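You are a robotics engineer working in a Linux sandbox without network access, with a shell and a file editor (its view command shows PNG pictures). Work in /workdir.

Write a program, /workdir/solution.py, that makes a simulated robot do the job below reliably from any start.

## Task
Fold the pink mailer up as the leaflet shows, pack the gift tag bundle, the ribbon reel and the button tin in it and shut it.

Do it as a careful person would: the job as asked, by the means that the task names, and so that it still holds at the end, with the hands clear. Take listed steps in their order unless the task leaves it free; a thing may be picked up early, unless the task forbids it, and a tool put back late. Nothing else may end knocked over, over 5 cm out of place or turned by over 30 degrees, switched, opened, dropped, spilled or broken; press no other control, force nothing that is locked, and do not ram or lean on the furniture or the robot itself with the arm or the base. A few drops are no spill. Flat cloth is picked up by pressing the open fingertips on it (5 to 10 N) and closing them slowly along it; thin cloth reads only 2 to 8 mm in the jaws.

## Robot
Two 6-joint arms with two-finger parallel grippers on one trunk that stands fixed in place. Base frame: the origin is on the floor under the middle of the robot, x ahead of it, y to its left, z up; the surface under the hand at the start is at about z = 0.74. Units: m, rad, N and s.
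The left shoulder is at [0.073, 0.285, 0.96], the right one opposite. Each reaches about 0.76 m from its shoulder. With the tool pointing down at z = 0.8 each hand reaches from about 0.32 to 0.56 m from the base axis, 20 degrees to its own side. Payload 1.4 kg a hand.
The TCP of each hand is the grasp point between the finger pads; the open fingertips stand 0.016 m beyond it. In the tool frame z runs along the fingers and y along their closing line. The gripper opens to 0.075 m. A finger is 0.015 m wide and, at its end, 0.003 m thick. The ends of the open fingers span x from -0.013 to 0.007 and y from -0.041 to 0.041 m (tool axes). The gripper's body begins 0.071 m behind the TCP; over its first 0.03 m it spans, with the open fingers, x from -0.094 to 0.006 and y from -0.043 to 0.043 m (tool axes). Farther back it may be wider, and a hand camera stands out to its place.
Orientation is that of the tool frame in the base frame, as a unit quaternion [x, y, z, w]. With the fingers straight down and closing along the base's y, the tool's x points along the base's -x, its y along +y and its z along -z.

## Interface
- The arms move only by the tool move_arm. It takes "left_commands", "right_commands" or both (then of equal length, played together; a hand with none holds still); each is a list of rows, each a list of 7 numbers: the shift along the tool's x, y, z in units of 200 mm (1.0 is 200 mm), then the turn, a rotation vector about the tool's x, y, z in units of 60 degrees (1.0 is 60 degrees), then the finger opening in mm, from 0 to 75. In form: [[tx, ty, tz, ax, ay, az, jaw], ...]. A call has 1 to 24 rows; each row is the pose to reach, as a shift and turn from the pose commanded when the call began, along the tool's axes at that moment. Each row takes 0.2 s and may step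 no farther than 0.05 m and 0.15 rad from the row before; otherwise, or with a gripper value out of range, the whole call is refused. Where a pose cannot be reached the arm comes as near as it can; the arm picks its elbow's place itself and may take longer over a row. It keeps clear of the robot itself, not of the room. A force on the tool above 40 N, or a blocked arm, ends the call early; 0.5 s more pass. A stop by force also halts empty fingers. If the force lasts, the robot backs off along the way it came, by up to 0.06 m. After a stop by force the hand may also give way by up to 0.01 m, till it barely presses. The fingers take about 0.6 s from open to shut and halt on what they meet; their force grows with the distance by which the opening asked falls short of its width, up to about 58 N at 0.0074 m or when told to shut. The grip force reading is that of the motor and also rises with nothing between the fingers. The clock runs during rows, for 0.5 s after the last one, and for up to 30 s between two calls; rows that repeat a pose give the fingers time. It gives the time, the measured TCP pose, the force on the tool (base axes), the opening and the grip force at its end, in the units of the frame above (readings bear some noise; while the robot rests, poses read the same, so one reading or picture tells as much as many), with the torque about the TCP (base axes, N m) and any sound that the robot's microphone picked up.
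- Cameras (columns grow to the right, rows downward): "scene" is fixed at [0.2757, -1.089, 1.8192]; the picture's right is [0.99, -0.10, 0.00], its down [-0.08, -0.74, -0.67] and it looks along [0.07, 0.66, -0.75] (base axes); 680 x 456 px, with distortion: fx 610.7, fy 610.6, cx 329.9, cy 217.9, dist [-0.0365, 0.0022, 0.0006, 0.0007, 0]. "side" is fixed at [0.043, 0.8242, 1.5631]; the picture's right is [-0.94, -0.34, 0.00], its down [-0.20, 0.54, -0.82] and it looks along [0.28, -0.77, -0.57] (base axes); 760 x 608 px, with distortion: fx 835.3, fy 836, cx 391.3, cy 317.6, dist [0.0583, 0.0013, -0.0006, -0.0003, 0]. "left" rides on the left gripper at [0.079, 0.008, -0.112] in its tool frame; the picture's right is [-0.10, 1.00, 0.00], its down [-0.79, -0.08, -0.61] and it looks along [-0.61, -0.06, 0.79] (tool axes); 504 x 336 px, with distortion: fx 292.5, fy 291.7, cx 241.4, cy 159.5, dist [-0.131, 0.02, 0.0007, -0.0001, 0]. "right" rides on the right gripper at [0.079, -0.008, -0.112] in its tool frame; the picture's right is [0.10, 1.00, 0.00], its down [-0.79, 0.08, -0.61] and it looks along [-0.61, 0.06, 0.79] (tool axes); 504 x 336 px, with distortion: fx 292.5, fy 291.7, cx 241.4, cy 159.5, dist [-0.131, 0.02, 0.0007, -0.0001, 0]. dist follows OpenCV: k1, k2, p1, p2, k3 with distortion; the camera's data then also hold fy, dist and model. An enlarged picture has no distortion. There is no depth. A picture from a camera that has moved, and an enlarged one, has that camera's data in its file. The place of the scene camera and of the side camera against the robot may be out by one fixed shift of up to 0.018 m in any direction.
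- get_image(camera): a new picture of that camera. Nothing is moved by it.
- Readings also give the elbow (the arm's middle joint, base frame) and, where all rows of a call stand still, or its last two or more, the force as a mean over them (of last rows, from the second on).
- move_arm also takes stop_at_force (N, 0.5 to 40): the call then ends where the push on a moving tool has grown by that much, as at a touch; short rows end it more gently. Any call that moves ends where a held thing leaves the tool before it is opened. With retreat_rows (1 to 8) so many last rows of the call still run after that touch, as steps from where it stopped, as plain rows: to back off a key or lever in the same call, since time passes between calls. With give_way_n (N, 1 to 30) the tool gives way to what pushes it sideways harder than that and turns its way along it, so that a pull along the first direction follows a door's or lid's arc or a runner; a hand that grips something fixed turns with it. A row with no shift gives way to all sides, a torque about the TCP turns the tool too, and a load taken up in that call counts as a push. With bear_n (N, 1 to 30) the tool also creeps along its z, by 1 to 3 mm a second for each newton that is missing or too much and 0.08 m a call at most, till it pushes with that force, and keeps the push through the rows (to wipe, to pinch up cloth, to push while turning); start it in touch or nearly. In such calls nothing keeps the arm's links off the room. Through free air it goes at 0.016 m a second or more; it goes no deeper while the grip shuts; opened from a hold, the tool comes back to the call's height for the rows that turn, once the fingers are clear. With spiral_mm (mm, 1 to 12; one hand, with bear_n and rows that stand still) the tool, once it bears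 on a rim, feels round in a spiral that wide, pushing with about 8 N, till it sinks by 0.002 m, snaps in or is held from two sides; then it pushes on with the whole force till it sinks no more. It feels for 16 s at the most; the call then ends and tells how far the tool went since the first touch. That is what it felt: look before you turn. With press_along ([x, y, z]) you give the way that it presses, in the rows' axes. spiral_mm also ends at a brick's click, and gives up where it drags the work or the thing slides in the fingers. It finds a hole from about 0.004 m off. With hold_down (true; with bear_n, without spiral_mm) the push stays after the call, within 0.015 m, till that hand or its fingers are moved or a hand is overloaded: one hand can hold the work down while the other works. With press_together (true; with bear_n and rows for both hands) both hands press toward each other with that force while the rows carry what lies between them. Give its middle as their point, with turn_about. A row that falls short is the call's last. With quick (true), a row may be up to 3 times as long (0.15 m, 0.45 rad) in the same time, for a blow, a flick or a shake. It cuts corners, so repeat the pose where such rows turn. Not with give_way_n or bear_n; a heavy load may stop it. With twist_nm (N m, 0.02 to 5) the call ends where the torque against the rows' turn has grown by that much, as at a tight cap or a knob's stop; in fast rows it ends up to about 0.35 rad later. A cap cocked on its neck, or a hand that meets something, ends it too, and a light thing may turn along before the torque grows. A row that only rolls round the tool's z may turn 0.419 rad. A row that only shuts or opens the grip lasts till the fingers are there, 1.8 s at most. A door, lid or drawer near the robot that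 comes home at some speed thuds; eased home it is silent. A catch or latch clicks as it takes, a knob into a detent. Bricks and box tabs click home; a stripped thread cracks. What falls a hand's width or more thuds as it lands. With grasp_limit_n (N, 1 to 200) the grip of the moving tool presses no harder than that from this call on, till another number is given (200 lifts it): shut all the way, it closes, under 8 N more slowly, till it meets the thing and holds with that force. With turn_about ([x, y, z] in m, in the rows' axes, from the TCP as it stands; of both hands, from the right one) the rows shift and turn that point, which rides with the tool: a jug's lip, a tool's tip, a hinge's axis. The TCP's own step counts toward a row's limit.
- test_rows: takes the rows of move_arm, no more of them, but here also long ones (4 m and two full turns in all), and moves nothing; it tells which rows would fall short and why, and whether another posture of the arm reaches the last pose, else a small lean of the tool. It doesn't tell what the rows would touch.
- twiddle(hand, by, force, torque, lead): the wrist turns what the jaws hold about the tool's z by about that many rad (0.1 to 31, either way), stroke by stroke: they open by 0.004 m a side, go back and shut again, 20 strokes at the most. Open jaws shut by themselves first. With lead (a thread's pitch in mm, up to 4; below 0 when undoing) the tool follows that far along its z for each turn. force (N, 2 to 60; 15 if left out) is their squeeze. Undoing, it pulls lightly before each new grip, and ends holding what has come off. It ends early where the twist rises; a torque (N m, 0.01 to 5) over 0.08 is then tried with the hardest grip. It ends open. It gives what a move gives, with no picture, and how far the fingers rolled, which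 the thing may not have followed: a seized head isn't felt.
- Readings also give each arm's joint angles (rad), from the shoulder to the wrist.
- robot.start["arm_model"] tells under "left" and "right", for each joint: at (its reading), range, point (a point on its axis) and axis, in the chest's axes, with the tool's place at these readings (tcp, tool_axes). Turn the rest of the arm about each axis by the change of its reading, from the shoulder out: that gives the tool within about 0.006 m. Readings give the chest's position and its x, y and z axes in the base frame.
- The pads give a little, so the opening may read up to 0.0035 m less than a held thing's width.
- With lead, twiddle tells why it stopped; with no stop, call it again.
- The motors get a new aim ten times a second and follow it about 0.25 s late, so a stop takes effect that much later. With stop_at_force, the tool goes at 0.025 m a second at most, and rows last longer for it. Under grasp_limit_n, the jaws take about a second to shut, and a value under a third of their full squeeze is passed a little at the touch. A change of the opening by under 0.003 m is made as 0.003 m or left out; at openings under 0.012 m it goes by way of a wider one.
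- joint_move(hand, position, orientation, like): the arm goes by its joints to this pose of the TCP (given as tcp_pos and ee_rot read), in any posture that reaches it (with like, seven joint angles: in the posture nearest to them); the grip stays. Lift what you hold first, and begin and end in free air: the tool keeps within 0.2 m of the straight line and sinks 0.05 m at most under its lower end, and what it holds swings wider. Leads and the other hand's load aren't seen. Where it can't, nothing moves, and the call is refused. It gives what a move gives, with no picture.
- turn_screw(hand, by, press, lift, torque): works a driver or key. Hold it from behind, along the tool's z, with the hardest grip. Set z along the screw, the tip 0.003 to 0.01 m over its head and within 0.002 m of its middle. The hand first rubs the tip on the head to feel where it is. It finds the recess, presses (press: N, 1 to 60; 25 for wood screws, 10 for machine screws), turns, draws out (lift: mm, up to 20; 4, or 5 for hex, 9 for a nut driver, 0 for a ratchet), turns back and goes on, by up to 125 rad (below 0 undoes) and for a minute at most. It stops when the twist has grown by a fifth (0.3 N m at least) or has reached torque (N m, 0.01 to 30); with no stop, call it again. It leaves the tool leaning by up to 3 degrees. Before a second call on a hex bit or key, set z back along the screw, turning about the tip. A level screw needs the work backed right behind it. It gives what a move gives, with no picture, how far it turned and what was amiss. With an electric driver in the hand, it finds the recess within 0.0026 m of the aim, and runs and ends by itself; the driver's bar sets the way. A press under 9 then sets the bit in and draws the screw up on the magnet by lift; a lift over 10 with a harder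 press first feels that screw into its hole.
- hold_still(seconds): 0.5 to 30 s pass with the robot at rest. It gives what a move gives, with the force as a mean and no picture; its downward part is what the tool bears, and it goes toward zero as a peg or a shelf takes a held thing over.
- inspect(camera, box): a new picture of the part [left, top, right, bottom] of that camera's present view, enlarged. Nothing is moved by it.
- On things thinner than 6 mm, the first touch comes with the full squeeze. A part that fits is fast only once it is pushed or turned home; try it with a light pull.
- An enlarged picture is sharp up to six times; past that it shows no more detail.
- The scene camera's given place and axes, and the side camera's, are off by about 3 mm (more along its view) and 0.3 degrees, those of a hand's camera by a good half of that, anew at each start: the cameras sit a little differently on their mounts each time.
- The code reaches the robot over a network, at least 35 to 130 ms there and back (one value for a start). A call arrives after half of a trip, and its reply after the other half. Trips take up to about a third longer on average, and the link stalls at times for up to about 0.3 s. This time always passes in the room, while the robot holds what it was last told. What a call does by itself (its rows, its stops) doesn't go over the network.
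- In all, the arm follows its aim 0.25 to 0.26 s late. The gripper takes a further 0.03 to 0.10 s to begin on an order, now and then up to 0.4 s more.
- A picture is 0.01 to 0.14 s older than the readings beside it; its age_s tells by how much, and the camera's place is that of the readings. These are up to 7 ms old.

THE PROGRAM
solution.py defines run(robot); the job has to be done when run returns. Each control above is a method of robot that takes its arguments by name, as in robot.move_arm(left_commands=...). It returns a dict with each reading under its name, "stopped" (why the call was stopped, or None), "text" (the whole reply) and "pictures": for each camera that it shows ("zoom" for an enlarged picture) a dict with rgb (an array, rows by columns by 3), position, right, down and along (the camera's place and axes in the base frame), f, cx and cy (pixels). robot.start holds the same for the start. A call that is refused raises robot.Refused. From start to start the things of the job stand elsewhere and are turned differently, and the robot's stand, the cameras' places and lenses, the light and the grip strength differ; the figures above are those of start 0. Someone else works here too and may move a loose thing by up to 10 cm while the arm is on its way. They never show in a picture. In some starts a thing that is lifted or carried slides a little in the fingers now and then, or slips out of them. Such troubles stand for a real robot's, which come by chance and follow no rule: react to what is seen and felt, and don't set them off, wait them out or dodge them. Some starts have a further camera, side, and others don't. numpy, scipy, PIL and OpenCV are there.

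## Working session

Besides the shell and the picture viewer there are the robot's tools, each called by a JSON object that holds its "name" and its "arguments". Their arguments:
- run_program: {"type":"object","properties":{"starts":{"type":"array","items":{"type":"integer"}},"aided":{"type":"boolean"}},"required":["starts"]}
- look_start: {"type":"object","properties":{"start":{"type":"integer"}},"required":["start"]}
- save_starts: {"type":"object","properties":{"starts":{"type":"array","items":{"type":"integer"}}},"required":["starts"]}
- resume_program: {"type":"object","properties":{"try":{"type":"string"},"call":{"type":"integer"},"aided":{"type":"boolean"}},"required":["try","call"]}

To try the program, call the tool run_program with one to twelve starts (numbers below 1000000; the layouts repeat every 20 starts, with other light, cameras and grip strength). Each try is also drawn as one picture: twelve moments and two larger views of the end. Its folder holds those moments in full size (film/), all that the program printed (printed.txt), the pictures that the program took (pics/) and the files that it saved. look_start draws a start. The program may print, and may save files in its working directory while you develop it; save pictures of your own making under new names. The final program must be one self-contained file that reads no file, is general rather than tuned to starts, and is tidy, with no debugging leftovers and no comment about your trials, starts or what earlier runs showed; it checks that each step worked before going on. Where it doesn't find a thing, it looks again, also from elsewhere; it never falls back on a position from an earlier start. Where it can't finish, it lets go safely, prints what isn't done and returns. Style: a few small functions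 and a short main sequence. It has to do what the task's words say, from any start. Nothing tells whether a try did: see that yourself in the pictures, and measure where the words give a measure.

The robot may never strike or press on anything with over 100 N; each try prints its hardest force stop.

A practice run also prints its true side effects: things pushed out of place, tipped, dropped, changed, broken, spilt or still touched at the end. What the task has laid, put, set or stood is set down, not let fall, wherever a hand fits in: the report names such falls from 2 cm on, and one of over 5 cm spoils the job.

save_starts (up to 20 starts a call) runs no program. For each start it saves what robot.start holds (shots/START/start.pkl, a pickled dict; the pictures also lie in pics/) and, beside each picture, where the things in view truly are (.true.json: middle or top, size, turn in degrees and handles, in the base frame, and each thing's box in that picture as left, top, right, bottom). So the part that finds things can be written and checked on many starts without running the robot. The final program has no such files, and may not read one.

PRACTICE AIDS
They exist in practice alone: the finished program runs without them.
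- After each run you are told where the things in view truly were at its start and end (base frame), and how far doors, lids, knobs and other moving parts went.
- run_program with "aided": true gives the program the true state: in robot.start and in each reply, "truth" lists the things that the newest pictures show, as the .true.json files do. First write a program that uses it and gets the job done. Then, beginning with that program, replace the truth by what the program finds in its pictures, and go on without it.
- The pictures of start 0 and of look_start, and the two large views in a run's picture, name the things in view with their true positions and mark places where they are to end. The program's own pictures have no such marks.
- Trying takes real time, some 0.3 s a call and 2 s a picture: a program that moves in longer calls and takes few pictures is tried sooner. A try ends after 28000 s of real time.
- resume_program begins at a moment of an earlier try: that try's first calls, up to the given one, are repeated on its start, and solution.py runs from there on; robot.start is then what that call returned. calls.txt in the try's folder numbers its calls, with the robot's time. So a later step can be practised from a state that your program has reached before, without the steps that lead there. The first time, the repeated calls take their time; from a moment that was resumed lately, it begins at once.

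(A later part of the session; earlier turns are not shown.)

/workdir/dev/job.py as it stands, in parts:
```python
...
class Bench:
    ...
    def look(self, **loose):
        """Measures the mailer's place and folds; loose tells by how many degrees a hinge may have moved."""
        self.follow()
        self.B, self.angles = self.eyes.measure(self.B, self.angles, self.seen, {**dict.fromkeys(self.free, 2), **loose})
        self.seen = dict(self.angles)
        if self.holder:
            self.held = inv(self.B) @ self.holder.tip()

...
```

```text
truly, at the end (base frame, m): pink mailer middle [0.438, -0.003, 0.741], turned -90.0 degrees; gift tag bundle middle [0.426, -0.002, 0.751], turned 1.0 degrees; pink mailer inside top [0.442, -0.003, 0.743], turned -90.0 degrees; ribbon reel middle [0.432, 0.044, 0.751], turned 55.0 degrees; button tin middle [0.434, -0.046, 0.751], turned 170.0 degrees; pink mailer right wall top middle [0.438, -0.093, 0.794], turned to 93.3 degrees (shut 90.0, open 0.0); pink mailer left wall top middle [0.438, 0.087, 0.795], turned to 84.4 degrees (shut 90.0, open 0.0); pink mailer right outer wall middle [0.438, -0.096, 0.768], turned to 89.5 degrees (shut 90.0, open 0.0); pink mailer right front ear middle [0.408, -0.093, 0.767], turned to 89.4 degrees (shut 90.0, open 0.0); pink mailer left outer wall middle [0.438, 0.091, 0.768], turned to 89.5 degrees (shut 90.0, open 0.0); pink mailer right inner wall middle [0.438, -0.089, 0.768], turned to 85.9 degrees (shut 90.0, open 0.0); pink mailer left front ear middle [0.408, 0.087, 0.767], turned to 89.4 degrees (shut 90.0, open 0.0); pink mailer right lid wing middle [0.438, -0.082, 0.773], turned to 97.3 degrees (shut 90.0, open 0.0); pink mailer left inner wall middle [0.438, 0.084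, 0.769], turned to 94.8 degrees (shut 90.0, open 0.0); pink mailer left lid wing middle [0.438, 0.08, 0.773], turned to 88.8 degrees (shut 90.0, open 0.0); pink mailer right back ear middle [0.466, -0.093, 0.766], turned to 89.4 degrees (shut 90.0, open 0.0)
truly, parts that move: pink mailer right inner wall turns from 90 (shut) to 0 (open) degrees: -0 at the start, -0 to 109.7 on the way, 85.9 at the end; pink mailer right wall top turns from 90 (shut) to 0 (open) degrees: -0 at the start, -0 to 99.2 on the way, 93.3 at the end; pink mailer right outer wall turns from 90 (shut) to 0 (open) degrees: -0 at the start, -0.3 to 90.5 on the way, 89.5 at the end; pink mailer right back ear turns from 90 (shut) to 0 (open) degrees: 0 at the start, -20.8 to 158.6 on the way, 89.4 at the end; pink mailer right front ear turns from 90 (shut) to 0 (open) degrees: -0 at the start, -50.5 to 157.7 on the way, 89.4 at the end; pink mailer right lid wing turns from 90 (shut) to 0 (open) degrees: 0 at the start, 0 to 172 on the way, 97.3 at the end; pink mailer front wall turns from 90 (shut) to 0 (open) degrees: 0 at the start, 0 to 154.1 on the way, 89.1 at the end; pink mailer left front ear turns from 90 (shut) to 0 (open) degrees: -0 at the start, -50.5 to 159.4 on the way, 89.4 at the end
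done

start 418: the program ran to its end; ended at 344 s after 284 calls; force stops 0; side effects: none; picture: runs/102_start418/film.png
truly, at the start (base frame, m): pink mailer middle [0.274, 0.033, 0.741], turned -74.0 degrees; gift tag bundle middle [0.354, 0.294, 0.748], turned 140.0 degrees; pink mailer inside top [0.278, 0.034, 0.743], turned -74.0 degrees; ribbon reel middle [0.241, -0.234, 0.748], turned 152.0 degrees; button tin middle [0.258, -0.353, 0.748], turned 28.0 degrees; pink mailer left back ear middle [0.316, 0.163, 0.741], turned to 0.0 degrees (shut 90.0, open 0.0); pink mailer left outer wall middle [0.241, 0.149, 0.741], turned to -0.0 degrees (shut 90.0, open 0.0); pink mailer right inner wall middle [0.325, -0.138, 0.741], turned to 0.0 degrees (shut 90.0, open 0.0); pink mailer back wall middle [0.349, 0.055, 0.741], turned to -0.0 degrees (shut 90.0, open 0.0); pink mailer left wall top middle [0.232, 0.177, 0.741], turned to -0.0 degrees (shut 90.0, open 0.0); pink mailer left lid wing middle [0.395, 0.174, 0.741], turned to 0.0 degrees (shut 90.0, open 0.0); pink mailer right wall top middle [0.316, -0.11, 0.741], turned to -0.0 degrees (shut 90.0, open 0.0); pink mailer left inner wall middle [0.224, 0.205, 0.741], turned to -0.0 degrees (shut 90.0, open 0.0); pink mailer lid middle [0.423, 0.077, 0.741], turned to -0.0 degrees (shut 90.0, open 0.0); pink mailer right outer wall middle [0.308, -0.082, 0.741], turned to -0.0 degrees (shut 90.0, open 0.0); pink mailer left front ear middle [0.169, 0.12, 0.741], turned to -0.0 degrees (shut 90.0, open 0.0)
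truly, at the end (base frame, m): pink mailer middle [0.288, -0.004, 0.742], turned -61.0 degrees; gift tag bundle middle [0.37, 0.33, 0.748], turned 140.0 degrees; pink mailer inside top [0.292, -0.002, 0.743], turned -61.0 degrees; ribbon reel middle [0.365, -0.331, 0.748], turned 154.0 degrees; button tin middle [0.258, -0.353, 0.748], turned 28.0 degrees; pink mailer left back ear middle [0.301, 0.132, 0.742], turned to 0.4 degrees (shut 90.0, open 0.0); pink mailer right inner wall middle [0.375, -0.16, 0.742], turned to -0.0 degrees (shut 90.0, open 0.0); pink mailer right wall top middle [0.361, -0.135, 0.742], turned to 0.4 degrees (shut 90.0, open 0.0); pink mailer left wall top middle [0.216, 0.128, 0.742], turned to 0.5 degrees (shut 90.0, open 0.0); pink mailer left inner wall middle [0.202, 0.153, 0.742], turned to -0.0 degrees (shut 90.0, open 0.0); pink mailer left outer wall middle [0.231, 0.101, 0.742], turned to 0.4 degrees (shut 90.0, open 0.0); pink mailer left lid wing middle [0.376, 0.16, 0.742], turned to 0.4 degrees (shut 90.0, open 0.0); pink mailer right outer wall middle [0.346, -0.109, 0.742], turned to 0.2 degrees (shut 90.0, open 0.0); pink mailer right front ear middle [0.276, -0.139, 0.746], turned to 0.1 degrees (shut 90.0, open 0.0); pink mailer right back ear middle [0.41, -0.065, 0.742], turned to 0.2 degrees (shut 90.0, open 0.0); pink mailer back wall middle [0.357, 0.034, 0.741], turned to 0.1 degrees (shut 90.0, open 0.0)
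truly, parts that move: pink mailer left back ear turns from 90 (shut) to 0 (open) degrees: 0 at the start, 0 to 0.4 on the way, 0.4 at the end; pink mailer left outer wall turns from 90 (shut) to 0 (open) degrees: -0 at the start, -0 to 0.4 on the way, 0.4 at the end; pink mailer right inner wall turns from 90 (shut) to 0 (open) degrees: 0 at the start, 0 to 0 on the way, -0 at the end; pink mailer back wall turns from 90 (shut) to 0 (open) degrees: -0 at the start, -0.1 to 0.2 on the way, 0.1 at the end; pink mailer left wall top turns from 90 (shut) to 0 (open) degrees: -0 at the start, -0 to 0.6 on the way, 0.5 at the end; pink mailer left lid wing turns from 90 (shut) to 0 (open) degrees: 0 at the start, 0 to 0.4 on the way, 0.4 at the end; pink mailer right wall top turns from 90 (shut) to 0 (open) degrees: -0 at the start, -0 to 0.6 on the way, 0.4 at the end; pink mailer left inner wall turns from 90 (shut) to 0 (open) degrees: -0 at the start, -0 to -0 on the way, -0 at the end
FAILED the back crease does not give @ fold_walls

start 419: the program ran to its end; ended at 840 s after 624 calls; force stops 0; side effects: none; picture: runs/102_start419/film.png
truly, at the start (base frame, m): pink mailer middle [0.366, 0.072, 0.741], turned -89.0 degrees; gift tag bundle middle [0.468, 0.291, 0.748], turned 164.0 degrees; pink mailer inside top [0.37, 0.072, 0.743], turned -89.0 degrees; ribbon reel middle [0.29, -0.251, 0.748], turned -34.0 degrees; button tin middle [0.565, -0.272, 0.748], turned -165.0 degrees; pink mailer front wall middle [0.288, 0.071, 0.741], turned to 0.0 degrees (shut 90.0, open 0.0); pink mailer right inner wall middle [0.369, -0.107, 0.741], turned to 0.0 degrees (shut 90.0, open 0.0); pink mailer right wall top middle [0.368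, -0.078, 0.741], turned to -0.0 degrees (shut 90.0, open 0.0); pink mailer left front ear middle [0.288, 0.183, 0.741], turned to -0.0 degrees (shut 90.0, open 0.0); pink mailer left outer wall middle [0.364, 0.192, 0.741], turned to -0.0 degrees (shut 90.0, open 0.0); pink mailer right outer wall middle [0.368, -0.048, 0.741], turned to -0.0 degrees (shut 90.0, open 0.0); pink mailer back wall middle [0.444, 0.073, 0.741], turned to -0.0 degrees (shut 90.0, open 0.0); pink mailer left wall top middle [0.364, 0.222, 0.741], turned to -0.0 degrees (shut 90.0, open 0.0); pink mailer right front ear middle [0.291, -0.041, 0.741], turned to -0.0 degrees (shut 90.0, open 0.0); pink mailer left back ear middle [0.441, 0.185, 0.741], turned to 0.0 degrees (shut 90.0, open 0.0); pink mailer right back ear middle [0.444, -0.039, 0.741], turned to 0.0 degrees (shut 90.0, open 0.0)
truly, at the end (base frame, m): pink mailer middle [0.431, -0.007, 0.741], turned -88.0 degrees; pink mailer left wall top middle [0.428, 0.083, 0.795], turned to 87.2 degrees (shut 90.0, open 0.0); pink mailer right wall top middle [0.433, -0.098, 0.794], turned to 93.8 degrees (shut 90.0, open 0.0); pink mailer right outer wall middle [0.433, -0.101, 0.768], turned to 89.5 degrees (shut 90.0, open 0.0); pink mailer left outer wall middle [0.428, 0.086, 0.768], turned to 89.5 degrees (shut 90.0, open 0.0); pink mailer left front ear middle [0.399, 0.082, 0.767], turned to 89.4 degrees (shut 90.0, open 0.0); pink mailer left inner wall middle [0.428, 0.079, 0.769], turned to 92.0 degrees (shut 90.0, open 0.0); pink mailer right inner wall middle [0.433, -0.094, 0.768], turned to 85.4 degrees (shut 90.0, open 0.0); pink mailer right lid wing middle [0.434, -0.087, 0.774], turned to 97.4 degrees (shut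 90.0, open 0.0); pink mailer left lid wing middle [0.429, 0.072, 0.774], turned to 97.3 degrees (shut 90.0, open 0.0); pink mailer lid middle [0.431, -0.007, 0.793], turned to 90.9 degrees (shut 90.0, open 0.0); pink mailer front wall middle [0.379, -0.009, 0.768], turned to 89.2 degrees (shut 90.0, open 0.0); pink mailer back wall middle [0.482, -0.006, 0.768], turned to 91.2 degrees (shut 90.0, open 0.0); mailer leaflet middle [0.749, 0.055, 0.873], turned -90.0 degrees; tape dispenser middle [0.778, -0.32, 0.776], turned -76.0 degrees; cage side middle [0.443, -0.643, 0.8], turned -90.0 degrees
truly, parts that move: pink mailer front wall turns from 90 (shut) to 0 (open) degrees: 0 at the start, 0 to 154.1 on the way, 89.2 at the end; pink mailer right inner wall turns from 90 (shut) to 0 (open) degrees: 0 at the start, 0 to 110.3 on the way, 85.4 at the end; pink mailer right wall top turns from 90 (shut) to 0 (open) degrees: -0 at the start, -0 to 98.9 on the way, 93.8 at the end; pink mailer left front ear turns from 90 (shut) to 0 (open) degrees: -0 at the start, -50.7 to 160 on the way, 89.4 at the end; pink mailer left outer wall turns from 90 (shut) to 0 (open) degrees: -0 at the start, -0.4 to 90.5 on the way, 89.5 at the end; pink mailer right outer wall turns from 90 (shut) to 0 (open) degrees: -0 at the start, -0.7 to 90.6 on the way, 89.5 at the end; pink mailer back wall turns from 90 (shut) to 0 (open) degrees: -0 at the start, -0 to 149.8 on the way, 91.2 at the end; pink mailer left wall top turns from 90 (shut) to 0 (open) degrees: -0 at the start, -0 to 99.2 on the way, 87.2 at the end
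done

start 409: the program ran to its end; ended at 923 s after 591 calls; force stops 0; side effects: none; picture: runs/102_start409/film.png
truly, at the start (base frame, m): pink mailer middle [0.492, 0.074, 0.741], turned -134.0 degrees; gift tag bundle middle [0.577, 0.423, 0.748], turned -75.0 degrees; pink mailer inside top [0.494, 0.071, 0.743], turned -134.0 degrees; ribbon reel middle [0.42, -0.248, 0.748], turned -19.0 degrees; button tin middle [0.509, -0.257, 0.748], turned -154.0 degrees; pink mailer right inner wall middle [0.368, -0.055, 0.741], turned to 0.0 degrees (shut 90.0, open 0.0); pink mailer right wall top middle [0.388, -0.034, 0.741], turned to -0.0 degrees (shut 90.0, open 0.0); pink mailer right front ear middle [0.359, 0.046, 0.741], turned to -0.0 degrees (shut 90.0, open 0.0); pink mailer right outer wall middle [0.408, -0.013, 0.741], turned to -0.0 degrees (shut 90.0, open 0.0); pink mailer front wall middle [0.436, 0.128, 0.741], turned to 0.0 degrees (shut 90.0, open 0.0); pink mailer right back ear middle [0.469, -0.06, 0.741], turned to 0.0 degrees (shut 90.0, open 0.0); pink mailer right lid wing middle [0.533, -0.107, 0.741], turned to 0.0 degrees (shut 90.0, open 0.0); pink mailer left front ear middle [0.514, 0.208, 0.741], turned to -0.0 degrees (shut 90.0, open 0.0); pink mailer back wall middle [0.548, 0.02, 0.741], turned to -0.0 degrees (shut 90.0, open 0.0); pink mailer left outer wall middle [0.575, 0.16, 0.741], turned to -0.0 degrees (shut 90.0, open 0.0); pink mailer lid middle [0.603, -0.033, 0.741], turned to -0.0 degrees (shut 90.0, open 0.0)
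truly, at the end (base frame, m): pink mailer middle [0.471, -0.001, 0.741], turned -90.0 degrees; gift tag bundle middle [0.477, -0.006, 0.751], turned -177.0 degrees; pink mailer inside top [0.475, -0.001, 0.743], turned -90.0 degrees; ribbon reel middle [0.464, 0.04, 0.751], turned 77.0 degrees; pink mailer right wall top middle [0.471, -0.091, 0.795], turned to 86.7 degrees (shut 90.0, open 0.0); pink mailer left wall top middle [0.471, 0.089, 0.795], turned to 80.6 degrees (shut 90.0, open 0.0); pink mailer right outer wall middle [0.471, -0.094, 0.768], turned to 89.5 degrees (shut 90.0, open 0.0); pink mailer left outer wall middle [0.471, 0.093, 0.768], turned to 89.5 degrees (shut 90.0, open 0.0); pink mailer right front ear middle [0.441, -0.091, 0.767], turned to 89.4 degrees (shut 90.0, open 0.0); pink mailer left front ear middle [0.441, 0.089, 0.767], turned to 89.4 degrees (shut 90.0, open 0.0); pink mailer right inner wall middle [0.471, -0.087, 0.769], turned to 92.5 degrees (shut 90.0, open 0.0); pink mailer left inner wall middle [0.471, 0.086, 0.77], turned to 98.5 degrees (shut 90.0, open 0.0); pink mailer right lid wing middle [0.471, -0.08, 0.774], turned to 97.8 degrees (shut 90.0, open 0.0); pink mailer left lid wing middle [0.471, 0.079, 0.774], turned to 97.4 degrees (shut 90.0, open 0.0); pink mailer right back ear middle [0.5, -0.091, 0.766], turned to 89.4 degrees (shut 90.0, open 0.0); pink mailer left back ear middle [0.499, 0.089, 0.766], turned to 89.5 degrees (shut 90.0, open 0.0)
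truly, parts that move: pink mailer right inner wall turns from 90 (shut) to 0 (open) degrees: 0 at the start, 0 to 108.2 on the way, 92.5 at the end; pink mailer right wall top turns from 90 (shut) to 0 (open) degrees: -0 at the start, -0 to 98.4 on the way, 86.7 at the end; pink mailer right front ear turns from 90 (shut) to 0 (open) degrees: -0 at the start, -54.6 to 163.3 on the way, 89.4 at the end; pink mailer right outer wall turns from 90 (shut) to 0 (open) degrees: -0 at the start, -1.3 to 90.5 on the way, 89.5 at the end; pink mailer front wall turns from 90 (shut) to 0 (open) degrees: 0 at the start, 0 to 153.5 on the way, 89 at the end; pink mailer right back ear turns from 90 (shut) to 0 (open) degrees: 0 at the start, -22.4 to 156.9 on the way, 89.4 at the end; pink mailer right lid wing turns from 90 (shut) to 0 (open) degrees: 0 at the start, 0 to 172 on the way, 97.8 at the end; pink mailer left front ear turns from 90 (shut) to 0 (open) degrees: -0 at the start, -54.6 to 161.4 on the way, 89.4 at the end
done

start 406: the program ran to its end; ended at 822 s after 510 calls; force stops 0; side effects: none; picture: runs/102_start406/film.png
truly, at the start (base frame, m): pink mailer middle [0.325, -0.115, 0.741], turned -77.0 degrees; gift tag bundle middle [0.388, 0.077, 0.748], turned 170.0 degrees; pink mailer inside top [0.328, -0.114, 0.743], turned -77.0 degrees; ribbon reel middle [0.343, -0.409, 0.748], turned 61.0 degrees; button tin middle [0.423, -0.36, 0.748], turned 21.0 degrees; pink mailer left outer wall middle [0.297, 0.002, 0.741], turned to -0.0 degrees (shut 90.0, open 0.0); pink mailer left front ear middle [0.225, -0.023, 0.741], turned to -0.0 degrees (shut 90.0, open 0.0); pink mailer left wall top middle [0.291, 0.031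, 0.741], turned to -0.0 degrees (shut 90.0, open 0.0); pink mailer front wall middle [0.249, -0.132, 0.741], turned to 0.0 degrees (shut 90.0, open 0.0); pink mailer left inner wall middle [0.284, 0.059, 0.741], turned to -0.0 degrees (shut 90.0, open 0.0); pink mailer right inner wall middle [0.365, -0.289, 0.741], turned to 0.0 degrees (shut 90.0, open 0.0); pink mailer left back ear middle [0.374, 0.012, 0.741], turned to 0.0 degrees (shut 90.0, open 0.0); pink mailer right front ear middle [0.275, -0.242, 0.741], turned to -0.0 degrees (shut 90.0, open 0.0); pink mailer right wall top middle [0.358, -0.261, 0.741], turned to -0.0 degrees (shut 90.0, open 0.0); pink mailer back wall middle [0.401, -0.097, 0.741], turned to -0.0 degrees (shut 90.0, open 0.0); pink mailer right outer wall middle [0.352, -0.232, 0.741], turned to -0.0 degrees (shut 90.0, open 0.0)
truly, at the end (base frame, m): pink mailer middle [0.435, -0.005, 0.741], turned -88.0 degrees; gift tag bundle middle [0.437, -0.004, 0.751], turned -176.0 degrees; pink mailer inside top [0.439, -0.005, 0.743], turned -88.0 degrees; ribbon reel middle [0.425, 0.041, 0.751], turned 157.0 degrees; button tin middle [0.43, -0.05, 0.751], turned 113.0 degrees; pink mailer left wall top middle [0.432, 0.085, 0.795], turned to 87.7 degrees (shut 90.0, open 0.0); pink mailer right wall top middle [0.438, -0.095, 0.795], turned to 82.4 degrees (shut 90.0, open 0.0); pink mailer left outer wall middle [0.432, 0.088, 0.768], turned to 89.5 degrees (shut 90.0, open 0.0); pink mailer right outer wall middle [0.438, -0.098, 0.768], turned to 89.5 degrees (shut 90.0, open 0.0); pink mailer left front ear middle [0.402, 0.084, 0.767], turned to 89.4 degrees (shut 90.0, open 0.0); pink mailer right front ear middle [0.409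, -0.096, 0.767], turned to 89.4 degrees (shut 90.0, open 0.0); pink mailer right inner wall middle [0.438, -0.091, 0.77], turned to 96.7 degrees (shut 90.0, open 0.0); pink mailer left inner wall middle [0.432, 0.081, 0.769], turned to 91.5 degrees (shut 90.0, open 0.0); pink mailer left lid wing middle [0.433, 0.075, 0.773], turned to 97.4 degrees (shut 90.0, open 0.0); pink mailer right lid wing middle [0.439, -0.084, 0.773], turned to 97.9 degrees (shut 90.0, open 0.0); pink mailer left back ear middle [0.46, 0.086, 0.766], turned to 89.4 degrees (shut 90.0, open 0.0)
truly, parts that move: pink mailer left outer wall turns from 90 (shut) to 0 (open) degrees: -0 at the start, -0 to 90.5 on the way, 89.5 at the end; pink mailer left front ear turns from 90 (shut) to 0 (open) degrees: -0 at the start, -48 to 160.4 on the way, 89.4 at the end; pink mailer left wall top turns from 90 (shut) to 0 (open) degrees: -0 at the start, -0 to 99.4 on the way, 87.7 at the end; pink mailer front wall turns from 90 (shut) to 0 (open) degrees: 0 at the start, 0 to 153.4 on the way, 89.3 at the end; pink mailer left inner wall turns from 90 (shut) to 0 (open) degrees: -0 at the start, -0 to 108.3 on the way, 91.5 at the end; pink mailer right inner wall turns from 90 (shut) to 0 (open) degrees: 0 at the start, -0.1 to 109.8 on the way, 96.7 at the end; pink mailer left back ear turns from 90 (shut) to 0 (open) degrees: 0 at the start, -35.7 to 155.8 on the way, 89.4 at the end; pink mailer right front ear turns from 90 (shut) to 0 (open) degrees: -0 at the start, -48 to 160.3 on the way, 89.4 at the end
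done

start 405: the program ran to its end; ended at 853 s after 562 calls; force stops 0; side effects: none; picture: runs/102_start405/film.png
truly, at the start (base frame, m): pink mailer middle [0.342, -0.164, 0.741], turned -57.0 degrees; gift tag bundle middle [0.496, 0.129, 0.748], turned -170.0 degrees; pink mailer inside top [0.345, -0.162, 0.743], turned -57.0 degrees; ribbon reel middle [0.337, -0.568, 0.748], turned -93.0 degrees; button tin middle [0.55, -0.471, 0.748], turned -31.0 degrees; pink mailer left wall top middle [0.26, -0.039, 0.741], turned to -0.0 degrees (shut 90.0, open 0.0); pink mailer left outer wall middle [0.276, -0.064, 0.741], turned to -0.0 degrees (shut 90.0, open 0.0); pink mailer left inner wall middle [0.244, -0.014, 0.741], turned to -0.0 degrees (shut 90.0, open 0.0); pink mailer left front ear middle [0.216, -0.112, 0.741], turned to -0.0 degrees (shut 90.0, open 0.0); pink mailer left back ear middle [0.344, -0.028, 0.741], turned to 0.0 degrees (shut 90.0, open 0.0); pink mailer front wall middle [0.277, -0.207, 0.741], turned to 0.0 degrees (shut 90.0, open 0.0); pink mailer back wall middle [0.407, -0.121, 0.741], turned to -0.0 degrees (shut 90.0, open 0.0); pink mailer left lid wing middle [0.416, 0.005, 0.741], turned to 0.0 degrees (shut 90.0, open 0.0); pink mailer right front ear middle [0.339, -0.3, 0.741], turned to -0.0 degrees (shut 90.0, open 0.0); pink mailer lid middle [0.471, -0.08, 0.741], turned to -0.0 degrees (shut 90.0, open 0.0); pink mailer right outer wall middle [0.407, -0.265, 0.741], turned to -0.0 degrees (shut 90.0, open 0.0)
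truly, at the end (base frame, m): pink mailer middle [0.426, 0.002, 0.741], turned -89.0 degrees; gift tag bundle middle [0.426, -0.001, 0.751], turned -178.0 degrees; pink mailer inside top [0.43, 0.002, 0.743], turned -89.0 degrees; ribbon reel middle [0.418, 0.043, 0.751], turned -1.0 degrees; button tin middle [0.423, -0.045, 0.751], turned 53.0 degrees; pink mailer left wall top middle [0.423, 0.092, 0.795], turned to 85.9 degrees (shut 90.0, open 0.0); pink mailer right wall top middle [0.428, -0.089, 0.794], turned to 92.8 degrees (shut 90.0, open 0.0); pink mailer left outer wall middle [0.423, 0.095, 0.768], turned to 89.5 degrees (shut 90.0, open 0.0); pink mailer right outer wall middle [0.428, -0.092, 0.768], turned to 89.5 degrees (shut 90.0, open 0.0); pink mailer left front ear middle [0.394, 0.091, 0.767], turned to 89.4 degrees (shut 90.0, open 0.0); pink mailer right front ear middle [0.398, -0.089, 0.767], turned to 89.4 degrees (shut 90.0, open 0.0); pink mailer left inner wall middle [0.423, 0.088, 0.769], turned to 93.3 degrees (shut 90.0, open 0.0); pink mailer left lid wing middle [0.424, 0.081, 0.773], turned to 97.0 degrees (shut 90.0, open 0.0); pink mailer right inner wall middle [0.428, -0.085, 0.768], turned to 86.4 degrees (shut 90.0, open 0.0); pink mailer right lid wing middle [0.428, -0.078, 0.773], turned to 97.2 degrees (shut 90.0, open 0.0); pink mailer left back ear middle [0.452, 0.092, 0.766], turned to 89.4 degrees (shut 90.0, open 0.0)
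truly, parts that move: pink mailer left wall top turns from 90 (shut) to 0 (open) degrees: -0 at the start, -0 to 99 on the way, 85.9 at the end; pink mailer left outer wall turns from 90 (shut) to 0 (open) degrees: -0 at the start, -0 to 90.5 on the way, 89.5 at the end; pink mailer left inner wall turns from 90 (shut) to 0 (open) degrees: -0 at the start, -0 to 108.7 on the way, 93.3 at the end; pink mailer left front ear turns from 90 (shut) to 0 (open) degrees: -0 at the start, -48.5 to 160.6 on the way, 89.4 at the end; pink mailer left back ear turns from 90 (shut) to 0 (open) degrees: 0 at the start, -34.7 to 157.4 on the way, 89.4 at the end; pink mailer front wall turns from 90 (shut) to 0 (open) degrees: 0 at the start, 0 to 153.5 on the way, 89.1 at the end; pink mailer back wall turns from 90 (shut) to 0 (open) degrees: -0 at the start, -0 to 149.3 on the way, 91.4 at the end; pink mailer left lid wing turns from 90 (shut) to 0 (open) degrees: 0 at the start, -21 to 172 on the way, 97 at the end
done

start 438: the program ran to its end; ended at 942 s after 629 calls; force stops 0; side effects: none; picture: runs/102_start438/film.png
truly, at the start (base frame, m): pink mailer middle [0.274, 0.033, 0.741], turned -74.0 degrees; gift tag bundle middle [0.354, 0.294, 0.748], turned 140.0 degrees; pink mailer inside top [0.278, 0.034, 0.743], turned -74.0 degrees; ribbon reel middle [0.241, -0.234, 0.748], turned 152.0 degrees; button tin middle [0.258, -0.353, 0.748], turned 28.0 degrees; pink mailer right inner wall middle [0.325, -0.138, 0.741], turned to 0.0 degrees (shut 90.0, open 0.0); pink mailer left back ear middle [0.316, 0.163, 0.741], turned to 0.0 degrees (shut 90.0, open 0.0); pink mailer right wall top middle [0.316, -0.11, 0.741], turned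 to -0.0 degrees (shut 90.0, open 0.0); pink mailer back wall middle [0.349, 0.055, 0.741], turned to -0.0 degrees (shut 90.0, open 0.0); pink mailer left outer wall middle [0.241, 0.149, 0.741], turned to -0.0 degrees (shut 90.0, open 0.0); pink mailer right outer wall middle [0.308, -0.082, 0.741], turned to -0.0 degrees (shut 90.0, open 0.0); pink mailer left wall top middle [0.232, 0.177, 0.741], turned to -0.0 degrees (shut 90.0, open 0.0); pink mailer left lid wing middle [0.395, 0.174, 0.741], turned to 0.0 degrees (shut 90.0, open 0.0); pink mailer lid middle [0.423, 0.077, 0.741], turned to -0.0 degrees (shut 90.0, open 0.0); pink mailer right back ear middle [0.379, -0.053, 0.741], turned to 0.0 degrees (shut 90.0, open 0.0); pink mailer left inner wall middle [0.224, 0.205, 0.741], turned to -0.0 degrees (shut 90.0, open 0.0)
truly, at the end (base frame, m): pink mailer middle [0.406, -0.009, 0.741], turned -85.0 degrees; pink mailer inside top [0.41, -0.009, 0.743], turned -85.0 degrees; ribbon reel middle [0.4, 0.036, 0.751], turned -116.0 degrees; button tin middle [0.407, -0.054, 0.751], turned 61.0 degrees; pink mailer left wall top middle [0.399, 0.081, 0.795], turned to 83.1 degrees (shut 90.0, open 0.0); pink mailer right wall top middle [0.414, -0.099, 0.794], turned to 93.8 degrees (shut 90.0, open 0.0); pink mailer left outer wall middle [0.399, 0.084, 0.768], turned to 89.5 degrees (shut 90.0, open 0.0); pink mailer left front ear middle [0.37, 0.078, 0.767], turned to 89.4 degrees (shut 90.0, open 0.0); pink mailer right outer wall middle [0.414, -0.102, 0.768], turned to 89.5 degrees (shut 90.0, open 0.0); pink mailer left inner wall middle [0.4, 0.077, 0.77], turned to 96.1 degrees (shut 90.0, open 0.0); pink mailer right front ear middle [0.384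, -0.101, 0.767], turned to 89.4 degrees (shut 90.0, open 0.0); pink mailer left lid wing middle [0.4, 0.071, 0.773], turned to 95.4 degrees (shut 90.0, open 0.0); pink mailer right inner wall middle [0.413, -0.095, 0.768], turned to 85.4 degrees (shut 90.0, open 0.0); pink mailer right lid wing middle [0.413, -0.088, 0.774], turned to 97.5 degrees (shut 90.0, open 0.0); pink mailer left back ear middle [0.428, 0.083, 0.766], turned to 89.4 degrees (shut 90.0, open 0.0); pink mailer right back ear middle [0.442, -0.097, 0.766], turned to 89.4 degrees (shut 90.0, open 0.0)
truly, parts that move: pink mailer right inner wall turns from 90 (shut) to 0 (open) degrees: 0 at the start, 0 to 110.6 on the way, 85.4 at the end; pink mailer left back ear turns from 90 (shut) to 0 (open) degrees: 0 at the start, -34.1 to 147.2 on the way, 89.4 at the end; pink mailer right wall top turns from 90 (shut) to 0 (open) degrees: -0 at the start, -0 to 99 on the way, 93.8 at the end; pink mailer back wall turns from 90 (shut) to 0 (open) degrees: -0 at the start, -0 to 149.4 on the way, 91.4 at the end; pink mailer left outer wall turns from 90 (shut) to 0 (open) degrees: -0 at the start, -0.1 to 90.5 on the way, 89.5 at the end; pink mailer right outer wall turns from 90 (shut) to 0 (open) degrees: -0 at the start, -0.4 to 90.5 on the way, 89.5 at the end; pink mailer left wall top turns from 90 (shut) to 0 (open) degrees: -0 at the start, -0 to 98.9 on the way, 83.1 at the end; pink mailer left lid wing turns from 90 (shut) to 0 (open) degrees: 0 at the start, -17.4 to 169.7 on the way, 95.4 at the end
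done
```

```bash
cd /workdir/runs; for d in 102_start*; do echo "== $d"; grep -E "covered|look (fold_wing|fold/fold_wing)|STOP|NO SIDE|snap end" $d/log.txt | cut -c1-150 | tail -8; grep -c "look.*flip_front" $d/log.txt; done
```

```text
== 102_start405
 317 STOP lock_tab/roll stopped in row 6 (left hand): the held thing left the tool; 
 374 covered 2448 tag(-1 -1 11) reel(299 -493 8) tin(403 -283 8)
 402 covered 4704 tag(2 -4 11) reel(-5 40 11) tin(407 -290 8)
 442 covered 6624 tag(1 -2 11) reel(-6 41 11) tin(-3 -45 11)
 480 look fold_wing/look (434.5 -0.3 0.2) err(0.2 1.4 0.6) lid=0/? wL=96/97
 513 look fold_wing/look (434.7 -1.7 -0.1) err(-0.5 -0.0 0.2) lid=1/? wR=96/97
 531 STOP shut/start_lid stopped in row 3 (right hand): the held thing left the tool;
 561 snap end lid=nan flap=nan wL=97 wR=97 base=0 (0.8 -0.1 -0.7)
6
== 102_start406
 236 STOP lock_tab/roll stopped in row 6 (right hand): the held thing left the tool;
 275 STOP lock_tab/roll stopped in row 6 (left hand): the held thing left the tool; 
 331 covered 2588 tag(2 1 11) reel(209 -353 8) tin(237 -264 8)
 363 covered 4776 tag(3 -2 11) reel(-6 41 11) tin(241 -273 8)
 390 covered 6796 tag(2 1 11) reel(-7 44 11) tin(-5 -42 11)
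 428 look fold_wing/look (436.6 0.6 0.4) err(0.5 0.4 -0.2) lid=0/? wL=96/98 tR=90/82 iR=90/97
 461 look fold_wing/look (436.3 -1.0 -0.1) err(0.2 -1.2 0.3) lid=1/? tR=90/82 wR=97/98
 509 snap end lid=nan flap=nan wL=97 wR=98 base=0 (0.1 0.6 -0.1)
2
== 102_start409
 282 STOP lock_tab/roll stopped in row 6 (right hand): the held thing left the tool;
 327 STOP lock_tab/roll stopped in row 6 (left hand): the held thing left the tool; 
 409 covered 2656 tag(6 1 11) reel(154 -300 8) tin(228 -249 8)
 441 covered 4856 tag(7 -6 11) reel(-5 37 11) tin(229 -258 8)
 465 covered 6792 tag(8 -4 11) reel(-5 39 11) tin(-3 -47 11)
 497 look fold_wing/look (451.6 -0.7 0.4) err(0.5 0.8 -0.2) lid=0/? tL=90/80 iL=90/99 wL=96/98
 542 look fold_wing/look (452.3 -4.4 -1.1) err(0.3 -1.9 0.2) lid=1/? tL=90/80 iL=90/99 wR=99/98
 590 snap end lid=nan flap=nan wL=97 wR=98 base=0 (0.6 0.1 -0.4)
2
== 102_start412
 223 STOP lock_tab/roll stopped in row 6 (right hand): the held thing left the tool;
 266 STOP lock_tab/roll stopped in row 6 (left hand): the held thing left the tool; 
 337 covered 2700 tag(1 -2 11) reel(303 -127 8) tin(152 -304 8)
 370 covered 4832 tag(2 -4 11) reel(-7 39 11) tin(155 -312 8)
 395 covered 6716 tag(2 -1 11) reel(-7 42 11) tin(-5 -44 11)
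 427 look fold_wing/look (440.6 0.2 0.5) err(0.4 0.9 -0.8) lid=-0/? wL=96/98
 460 look fold_wing/look (439.8 -0.3 0.0) err(0.6 -2.5 -0.2) lid=2/? wR=103/97
 508 snap end lid=nan flap=nan wL=97 wR=97 base=0 (-0.0 -0.3 0.1)
2
== 102_start413
 329 STOP put_in/carry stopped in row 10 (left hand): the held thing left the tool;
 338 covered 0 tag(-107 251 8) reel(200 -306 8) tin(243 -238 8)
 368 covered 2644 tag(5 -1 11) reel(200 -306 8) tin(243 -238 8)
 398 covered 4752 tag(6 -3 11) reel(-5 40 11) tin(245 -239 8)
 426 covered 6672 tag(6 -1 11) reel(-4 41 11) tin(-3 -44 11)
 458 look fold_wing/look (440.6 -2.1 -0.4) err(0.3 -0.3 -0.8) lid=-0/? wL=96/98 tR=90/84
 491 look fold_wing/look (443.6 -4.4 -0.4) err(0.3 -1.6 0.3) lid=-0/? tR=90/84 wR=96/98
 539 snap end lid=nan flap=nan wL=98 wR=98 base=0 (0.6 0.9 0.7)
4
== 102_start414
 231 STOP lock_tab/roll stopped in row 6 (right hand): the held thing left the tool;
 270 STOP lock_tab/roll stopped in row 6 (left hand): the held thing left the tool; 
 335 covered 1932 tag(9 1 11) reel(279 -336 8) tin(142 -347 8)
 372 covered 4008 tag(10 1 11) reel(-4 44 11) tin(145 -351 8)
 397 covered 5820 tag(10 0 11) reel(-4 44 11) tin(-3 -45 11)
 441 look fold_wing/look (438.6 -0.5 0.8) err(0.3 -1.2 0.7) lid=-0/? tL=90/83 wL=96/98
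 474 look fold_wing/look (440.5 -0.7 0.2) err(0.2 -1.4 0.0) lid=-0/? tL=90/83 wR=98/98
 522 snap end lid=nan flap=nan wL=97 wR=98 base=0 (0.7 0.2 -0.9)
2
== 102_start415
 293 STOP lock_tab/roll stopped in row 6 (right hand): the held thing left the tool;
 343 STOP lock_tab/roll stopped in row 6 (left hand): the held thing left the tool; 
 414 covered 2684 tag(10 -3 11) reel(155 -298 8) tin(237 -239 8)
 443 covered 4824 tag(10 -3 11) reel(-4 43 11) tin(241 -239 8)
 471 covered 6788 tag(11 1 11) reel(-3 44 11) tin(-2 -43 11)
 505 look fold_wing/look (437.5 -1.1 0.4) err(0.1 0.6 -0.2) lid=-0/-2 tL=90/82 iL=90/97 wL=96/97 tR=90/84
 541 look fold_wing/look (437.2 -0.5 0.0) err(0.8 -0.7 0.4) lid=0/? tL=90/82 iL=90/97 tR=90/84 wR=107/98
 601 snap end lid=91 flap=88 wL=97 wR=98 base=0 (0.2 -0.0 -0.1)
2
== 102_start416
 250 STOP lock_tab/roll stopped in row 6 (right hand): the held thing left the tool;
 292 STOP lock_tab/roll stopped in row 6 (left hand): the held thing left the tool; 
 356 covered 2688 tag(12 -3 11) reel(281 -333 8) tin(361 -193 8)
 388 covered 4760 tag(13 -6 11) reel(-5 37 11) tin(364 -200 8)
 415 covered 6440 tag(14 -3 11) reel(-4 41 11) tin(-5 -45 11)
 466 look fold_wing/look (438.0 3.0 0.7) err(1.3 1.7 0.2) lid=0/? wL=110/97
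 510 look fold_wing/look (439.7 -0.4 -0.6) err(1.0 -0.7 0.9) lid=2/? wL=107/97 wR=98/98
 570 snap end lid=92 flap=88 wL=97 wR=98 base=0 (-0.1 0.6 0.1)
2
== 102_start417
 240 STOP lock_tab/roll stopped in row 6 (right hand): the held thing left the tool;
 280 STOP lock_tab/roll stopped in row 6 (left hand): the held thing left the tool; 
 352 covered 2480 tag(-12 1 11) reel(145 -270 8) tin(360 -128 8)
 382 covered 4636 tag(-11 -2 11) reel(-6 40 11) tin(362 -129 8)
 427 covered 6652 tag(-11 1 11) reel(-5 44 11) tin(-1 -41 11)
 465 look fold_wing/look (438.2 1.7 0.5) err(0.3 2.5 0.7) lid=-0/? wL=94/87
 498 look fold_wing/look (438.0 -3.2 -0.5) err(1.0 -0.3 0.8) lid=-0/? wR=97/97
 546 snap end lid=nan flap=nan wL=89 wR=97 base=0 (1.1 -0.3 -0.4)
2
== 102_start418
6
== 102_start419
 281 STOP lock_tab/roll stopped in row 6 (right hand): the held thing left the tool;
 339 STOP lock_tab/roll stopped in row 6 (left hand): the held thing left the tool; 
 414 covered 2556 tag(1 -1 11) reel(114 -332 8) tin(276 -205 8)
 448 covered 4756 tag(2 -1 11) reel(-5 43 11) tin(283 -208 8)
 475 covered 6728 tag(1 -2 11) reel(-5 43 11) tin(-3 -44 11)
 518 look fold_wing/look (437.3 0.2 0.7) err(0.1 -0.0 -0.8) lid=-1/? wL=98/98
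 570 look fold_wing/look (439.5 -1.6 -0.4) err(0.3 -0.9 0.0) lid=-0/? wR=96/98
 622 snap end lid=91 flap=89 wL=97 wR=97 base=0 (0.4 1.5 0.8)
2
== 102_start438
 347 STOP lock_tab/roll stopped in row 6 (right hand): the held thing left the tool;
 386 STOP lock_tab/roll stopped in row 6 (left hand): the held thing left the tool; 
 445 covered 2812 tag(7 -2 11) reel(186 -273 8) tin(116 -359 8)
 472 covered 5076 tag(8 -2 11) reel(-6 46 11) tin(118 -362 8)
 503 covered 7012 tag(9 -0 11) reel(-6 45 11) tin(-2 -42 11)
 535 look fold_wing/look (417.5 0.4 1.0) err(-0.1 1.0 -0.6) lid=-1/? tL=90/83 wL=94/96
 574 look fold_wing/look (419.7 -1.1 -0.4) err(0.1 -2.5 0.0) lid=2/? tL=90/83 wR=99/98
 628 snap end lid=nan flap=nan wL=95 wR=98 base=0 (1.3 3.0 0.8)
6
```

```bash
cd /workdir/runs; grep -vE "thing |survey|align" 102_start418/log.txt | cut -c1-170 | tail -90
```

```text
  70 look drag/look (281.1 33.2 16.9) err(-0.1 0.5 -0.1)
  81 look drag/look (299.3 -3.7 -2.4) moved(-7.1 -0.2 4.8) err(-0.7 0.2 -0.3)
 103 CK ck1_103 fold the front and back walls t=130
 108 look drag/look (301.3 -1.7 -2.6) err(-0.1 -0.2 0.0)
 126 look drag/look (313.5 -4.6 38.2) moved(-14.7 15.1 -11.8) err(-0.8 -0.9 -0.2)
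 131 look drag/look (313.1 -3.8 38.2) err(-0.6 -0.1 -0.2)
 141 look drag/look (323.2 -0.2 45.3) moved(-8.5 6.6 0.7) err(-1.5 -1.1 -0.1)
 147 look flip_front/look (322.7 -0.4 45.2) err(-2.0 -0.9 -0.1)
 161 look flip_front/look (317.9 -4.5 44.4) moved(-6.3 0.5 -0.8) err(-1.2 -0.4 0.1) front=2/3
 167 look flip_front/look (317.9 -5.0 44.4) err(-1.6 -0.7 0.1)
 182 look flip_front/look (315.2 -7.0 43.9) err(-1.4 -0.9 -0.5) front=5/6
 188 look flip_front/look (315.1 -7.7 43.9) err(-1.9 -1.3 -0.4)
 203 look flip_front/look (313.4 -8.8 43.4) err(-1.0 -0.9 0.0) front=9/10
 203 CK ck1_203 raise_base t=235
 208 look drag/look (313.8 -8.7 43.4) err(-0.7 -1.1 0.1)
 218 look drag/look (300.1 -4.5 30.2) moved(-8.8 -3.4 7.0) err(-0.9 -0.7 -0.2)
 219 ~raise_base:1067 L (87 2 31) e(-3 7 -4) F(1 -1 3) w0.0
 220 ~raise_base:1068 L (90 -6 7) e(0 -1 2) F(0 -0 3) w0.0
 221 ~raise_base:1069 L (89 -2 3) e(-1 3 -2) F(-1 3 18) w0.0
 222 ~raise_base:1070 R (-124 -81 25) e(-4 -1 0) F(0 -0 3) w0.0
 223 ~raise_base:1071 R (-115 -81 7) e(2 -1 0) F(1 -0 3) w0.0
 224 ~raise_base:1072 R (-117 -80 7) e(0 0 -0) F(1 -1 2) w0.0
 225 ~raise_base:1073 R (-102 -81 5) e(-2 -1 -1) F(-0 -2 -3) w0.0
 227 ~raise_base:1075 R (50 -84 150) e(21 -4 8) F(-8 2 -1) w0.0
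 228 ~raise_base:1076 R (-72 -70 151) e(3 0 1) F(-0 -1 -3) w0.0
 229 ~raise_base:1077 L (95 -8 123) e(5 -4 3) F(-1 1 -4) w0.0
 234 look raise_base/look (301.5 -5.1 30.7) err(-0.8 -1.4 0.4) base=-0/0 front=9/? back=1/0
 234 CK ck1_234 raise_base t=273
 239 look drag/look (301.6 -4.8 30.7) err(-0.6 -1.2 0.4)
 249 look drag/look (296.4 -2.0 28.4) moved(-10.8 1.6 2.7) err(-0.8 -1.3 0.1)
 250 ~raise_base:1067 L (87 4 31) e(-3 8 -4) F(2 -0 2) w0.0
 251 ~raise_base:1068 L (93 -6 7) e(3 -2 2) F(1 -0 4) w0.0
 252 ~raise_base:1069 L (91 -2 3) e(1 2 -2) F(2 -2 14) w0.0
 253 ~raise_base:1070 R (-125 -82 24) e(-5 -2 -1) F(1 -1 3) w0.0
 254 ~raise_base:1071 R (-113 -81 8) e(4 -1 1) F(1 -1 3) w0.0
 255 ~raise_base:1072 R (-119 -79 6) e(-2 1 -1) F(1 0 2) w0.0
 256 ~raise_base:1072 R (-116 -80 6) e(1 -0 -1) F(-0 -1 -3) w0.0
 257 ~raise_base:1073 R (-101 -82 5) e(-1 -2 -1) F(0 -3 -2) w0.0
 259 ~raise_base:1075 R (51 -83 149) e(22 -3 7) F(-8 2 -1) w0.0
 260 ~raise_base:1076 R (-72 -69 152) e(3 1 2) F(0 -1 -3) w0.0
 261 ~raise_base:1077 L (95 -8 123) e(5 -3 3) F(0 0 -3) w0.0
 266 look raise_base/look (296.6 -2.2 28.7) err(-1.6 -1.1 0.3) base=-0/0 front=9/? back=0/-0
 266 CK ck1_266 raise_base t=313
 267 ~raise_base:1067 L (87 3 29) e(-3 8 -6) F(0 -0 2) w0.0
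 268 ~raise_base:1068 L (92 -9 8) e(2 -4 3) F(1 -1 3) w0.0
 269 ~raise_base:1069 L (89 0 2) e(-1 5 -3) F(2 -2 19) w0.0
 270 ~raise_base:1070 R (-123 -80 25) e(-3 -0 0) F(1 0 2) w0.0
 271 ~raise_base:1071 R (-114 -81 8) e(3 -1 1) F(1 1 4) w0.0
 272 ~raise_base:1072 R (-117 -80 7) e(0 -0 -0) F(0 1 4) w0.0
 273 ~raise_base:1073 R (-101 -80 7) e(-1 0 1) F(0 -3 -2) w0.0
 275 ~raise_base:1075 R (49 -82 149) e(20 -2 7) F(-8 1 -2) w0.0
 276 ~raise_base:1076 R (-72 -68 152) e(3 2 2) F(-1 -2 -3) w0.0
 277 ~raise_base:1077 L (94 -9 124) e(4 -4 4) F(0 1 -4) w0.0
 282 look raise_base/look (297.4 -2.4 29.1) err(-0.6 -0.8 -0.2) base=-0/0 front=9/? back=0/0
 284 FAILED the back crease does not give @ fold_walls t=341 real=616 beL=0 iR=-0 tR=0 tL=0 iL=-0 oL=0 wL=0 oR=0 feR=0 beR=0 back=0 base=0
```

```bash
cd /workdir/runs; for d in 102_start* 09[5-9]_start*; do echo "$d $(grep -E "look (flip_front|raise_base)" $d/log.txt | grep -E "front=" | sed -E 's/.*look (flip|raise)[a-z_]*\/look \(([0-9]+)\.[0-9] [-0-9.]+ ([-0-9]+)\.[0-9]\).*(front=[-0-9?\/]+)( back=[-0-9?\/]+)?.*/\1[\2 \3] \4\5/' | tr '\n' ';')"; done | cut -c1-260
```

```text
102_start405 flip[354 44] front=4/3;flip[350 44] front=6/5;flip[349 43] front=10/9;raise[349 43] front=11/12 back=39/?;
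102_start406 flip[362 43] front=13/13;raise[362 43] front=15/15 back=39/?;
102_start409 flip[446 -4] front=14/?;raise[447 -3] front=17/17 back=35/?;
102_start412 flip[416 -2] front=11/?;raise[419 -0] front=14/14 back=37/?;
102_start413 flip[382 -7] front=1/?;flip[380 -7] front=12/?;raise[384 -4] front=14/15 back=36/?;
102_start414 flip[423 -1] front=11/?;raise[426 0] front=15/15 back=37/?;
102_start415 flip[380 43] front=12/13;raise[380 43] front=15/15 back=39/?;
102_start416 flip[380 -3] front=9/?;raise[382 -2] front=12/12 back=37/?;
102_start417 flip[421 -4] front=12/?;raise[424 -2] front=15/15 back=37/?;
102_start418 flip[317 44] front=2/3;flip[315 43] front=5/6;flip[313 43] front=9/10;raise[301 30] front=9/? back=1/0;raise[296 28] front=9/? back=0/-0;raise[297 29] front=9/? back=0/0;
102_start419 flip[388 -3] front=14/?;raise[390 -2] front=17/17 back=37/?;
102_start438 flip[316 43] front=3/3;flip[315 43] front=7/8;flip[316 43] front=13/14;raise[296 29] front=14/? back=-0/0;raise[299 30] front=16/? back=36/?;
095_start192 flip[414 -3] front=11/?;raise[414 -2] front=14/14 back=38/?;
095_start198 flip[321 41] front=12/13;raise[300 29] front=14/? back=37/?;
095_start200 flip[376 -2] front=10/?;raise[378 -1] front=13/14 back=37/?;
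095_start201 flip[416 -4] front=13/?;raise[417 -4] front=16/16 back=37/?;
095_start202 flip[335 41] front=3/3;flip[356 47] front=12/12;raise[357 47] front=15/16 back=37/?;
095_start203 raise[388 -0] front=13/13 back=37/?;
095_start204 flip[379 -3] front=12/?;raise[382 -1] front=14/15 back=36/?;
095_start205 flip[355 47] front=3/3;flip[354 47] front=8/8;flip[357 47] front=15/15;raise[357 47] front=16/17 back=37/?;
095_start206 flip[362 39] front=12/12;raise[362 39] front=14/14 back=39/?;
095_start207 flip[431 -6] front=11/?;raise[435 -4] front=14/14 back=36/?;
095_start209 flip[426 -4] front=1/?;flip[424 -4] front=10/?;raise[428 -2] front=12/12 back=36/?;
095_start210 flip[352 46] front=10/11;raise[352 46] front=13/13 back=39/?;
096_start206 
097_start206 
098_start206 
099_start211 flip[363 -1] front=11/?;raise[365 -0] front=14/14 back=36/?;
099_start212 flip[425 1] front=10/?;raise[429 3] front=13/13 back=36/?;
099_start213 flip[382 -5] front=10/?;raise[383 -4] front=13/13 back=38/?;
099_start214 flip[412 -1] front=11/?;raise[415 0] front=14/14 back=37/?;
099_start215 flip[372 41] front=13/13;raise[373 42] front=15/15 back=38/?;
099_start216 flip[376 -4] front=6/?;flip[377 -4] front=13/?;raise[378 -3] front=17/17 back=37/?;
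099_start217 flip[418 -5] front=10/?;raise[423 -2] front=13/13 back=38/?;
099_start218 flip[321 40] front=12/13;raise[301 27] front=15/? back=38/?;
099_start219 flip[386 -3] front=8/?;raise[389 -3] front=19/19 back=37/?;
099_start228 flip[416 -2] front=11/?;raise[419 -0] front=14/14 back=37/?;
099_start229 flip[432 -5] front=1/?;flip[432 -5] front=14/?;raise[435 -3] front=16/17 back=36/?;
099_start230 flip[348 45] front=3/3;flip[350 45] front=14/14;raise[350 45] front=15/16 back=39/?;
```

```bash
cd /workdir/runs; grep -E "put_in|thing|covered|stow" 102_start417/log.txt | cut -c1-150 | sed -n 1,40p
```

```text
  22 thing find tag 0.90 (626.0 213.0 75.0) (631.0 214.0 74) z8
  22 thing find reel 0.85 (408.0 -307.0 0.0) (407.0 -301.0 -34) z8
  22 thing find tin 0.86 (663.0 -330.0 0.0) (663.0 -326.0 83) z8
  24 thing sight tag 0.87 (628.0 206.0 75.0) (631.0 214.0 74) z8
  30 STOP pick/jaws stopped in row 1 (left hand): the held thing left the tool; 
  40 thing find tag 0.91 (494.0 327.0 3.0) (502.0 330.0 3) z8
  40 thing find reel 0.85 (405.0 -306.0 0.0) (407.0 -301.0 -34) z8
  40 thing find tin 0.86 (658.0 -330.0 0.0) (663.0 -326.0 83) z8
 240 STOP lock_tab/roll stopped in row 6 (right hand): the held thing left the tool;
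 280 STOP lock_tab/roll stopped in row 6 (left hand): the held thing left the tool; 
 304 CK ck4_304 pack the things t=458
 323 CK ck4_323 stow t=476
 327 thing find tag 0.92 (498.0 329.0 3.0) (502.0 330.0 3) z8
 327 thing find reel 0.85 (407.0 -305.0 0.0) (407.0 -301.0 -34) z8
 327 thing find tin 0.86 (661.0 -330.0 0.0) (663.0 -326.0 83) z8
 329 thing sight tag 0.83 (515.0 332.0 -177.0) (502.0 330.0 3) z8
 336 ~put_in:1602 L (-8 -3 80) e(2 -3 0) F(-4 0 -2) w35.7
 337 ~put_in:1602 L (-9 1 80) e(1 1 0) F(8 0 -0) w35.7
 338 ~put_in:1602 L (2 3 33) e(6 3 6) F(-5 -0 1) w35.7
 339 ~put_in:1602 L (-6 -2 25) e(-2 -2 -2) F(1 -0 2) w35.7
 340 ~put_in:1602 L (-5 -0 27) e(-1 -0 -0) F(-0 1 -3) w35.7
 341 ~put_in:1605 L (6 -0 15) e(2 -0 6) F(-9 -1 5) w35.7
 342 ~put_in:1605 L (8 -0 14) e(4 -0 5) F(-3 -0 8) w35.7
 343 ~put_in:1605 L (8 -1 14) e(4 -1 5) F(-4 1 8) w35.7
 344 ~put_in:1610 L (9 -0 16) e(1 0 1) F(2 -1 -0) w35.7
 345 ~put_in:1610 L (9 -1 16) e(1 -0 1) F(1 1 -1) w42.8
 346 ~put_in:1611 L (-32 206 82) e(-2 1 2) F(-9 -6 -1) w42.8
 350 look stow/look (464.9 0.6 -39.2) err(-1.0 1.2 -0.0)
 352 covered 2480 tag(-12 1 11) reel(145 -270 8) tin(360 -128 8)
 353 CK ck4_353 stow t=519
 357 thing find reel 0.82 (405.0 -305.0 0.0) (407.0 -301.0 -34) z8
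 357 thing find tin 0.81 (667.0 -329.0 0.0) (663.0 -326.0 83) z8
 359 thing sight reel 0.85 (413.0 -305.0 0.0) (407.0 -301.0 -34) z8
 364 ~put_in:1602 R (-13 43 81) e(-3 3 1) F(-2 -12 -0) w49.0
 365 ~put_in:1602 R (-12 33 78) e(-2 -7 -2) F(0 0 1) w49.0
 366 ~put_in:1602 R (-9 42 84) e(1 2 4) F(-3 -10 0) w49.0
 367 ~put_in:1602 R (-5 66 26) e(-1 -2 -1) F(-2 -15 1) w49.0
 368 ~put_in:1602 R (-3 73 30) e(1 5 3) F(-2 -13 0) w49.0
 369 ~put_in:1602 R (-5 66 24) e(-1 -2 -3) F(0 -2 2) w49.0
 370 ~put_in:1605 R (-4 55 13) e(-2 7 3) F(2 14 -1) w49.0
```

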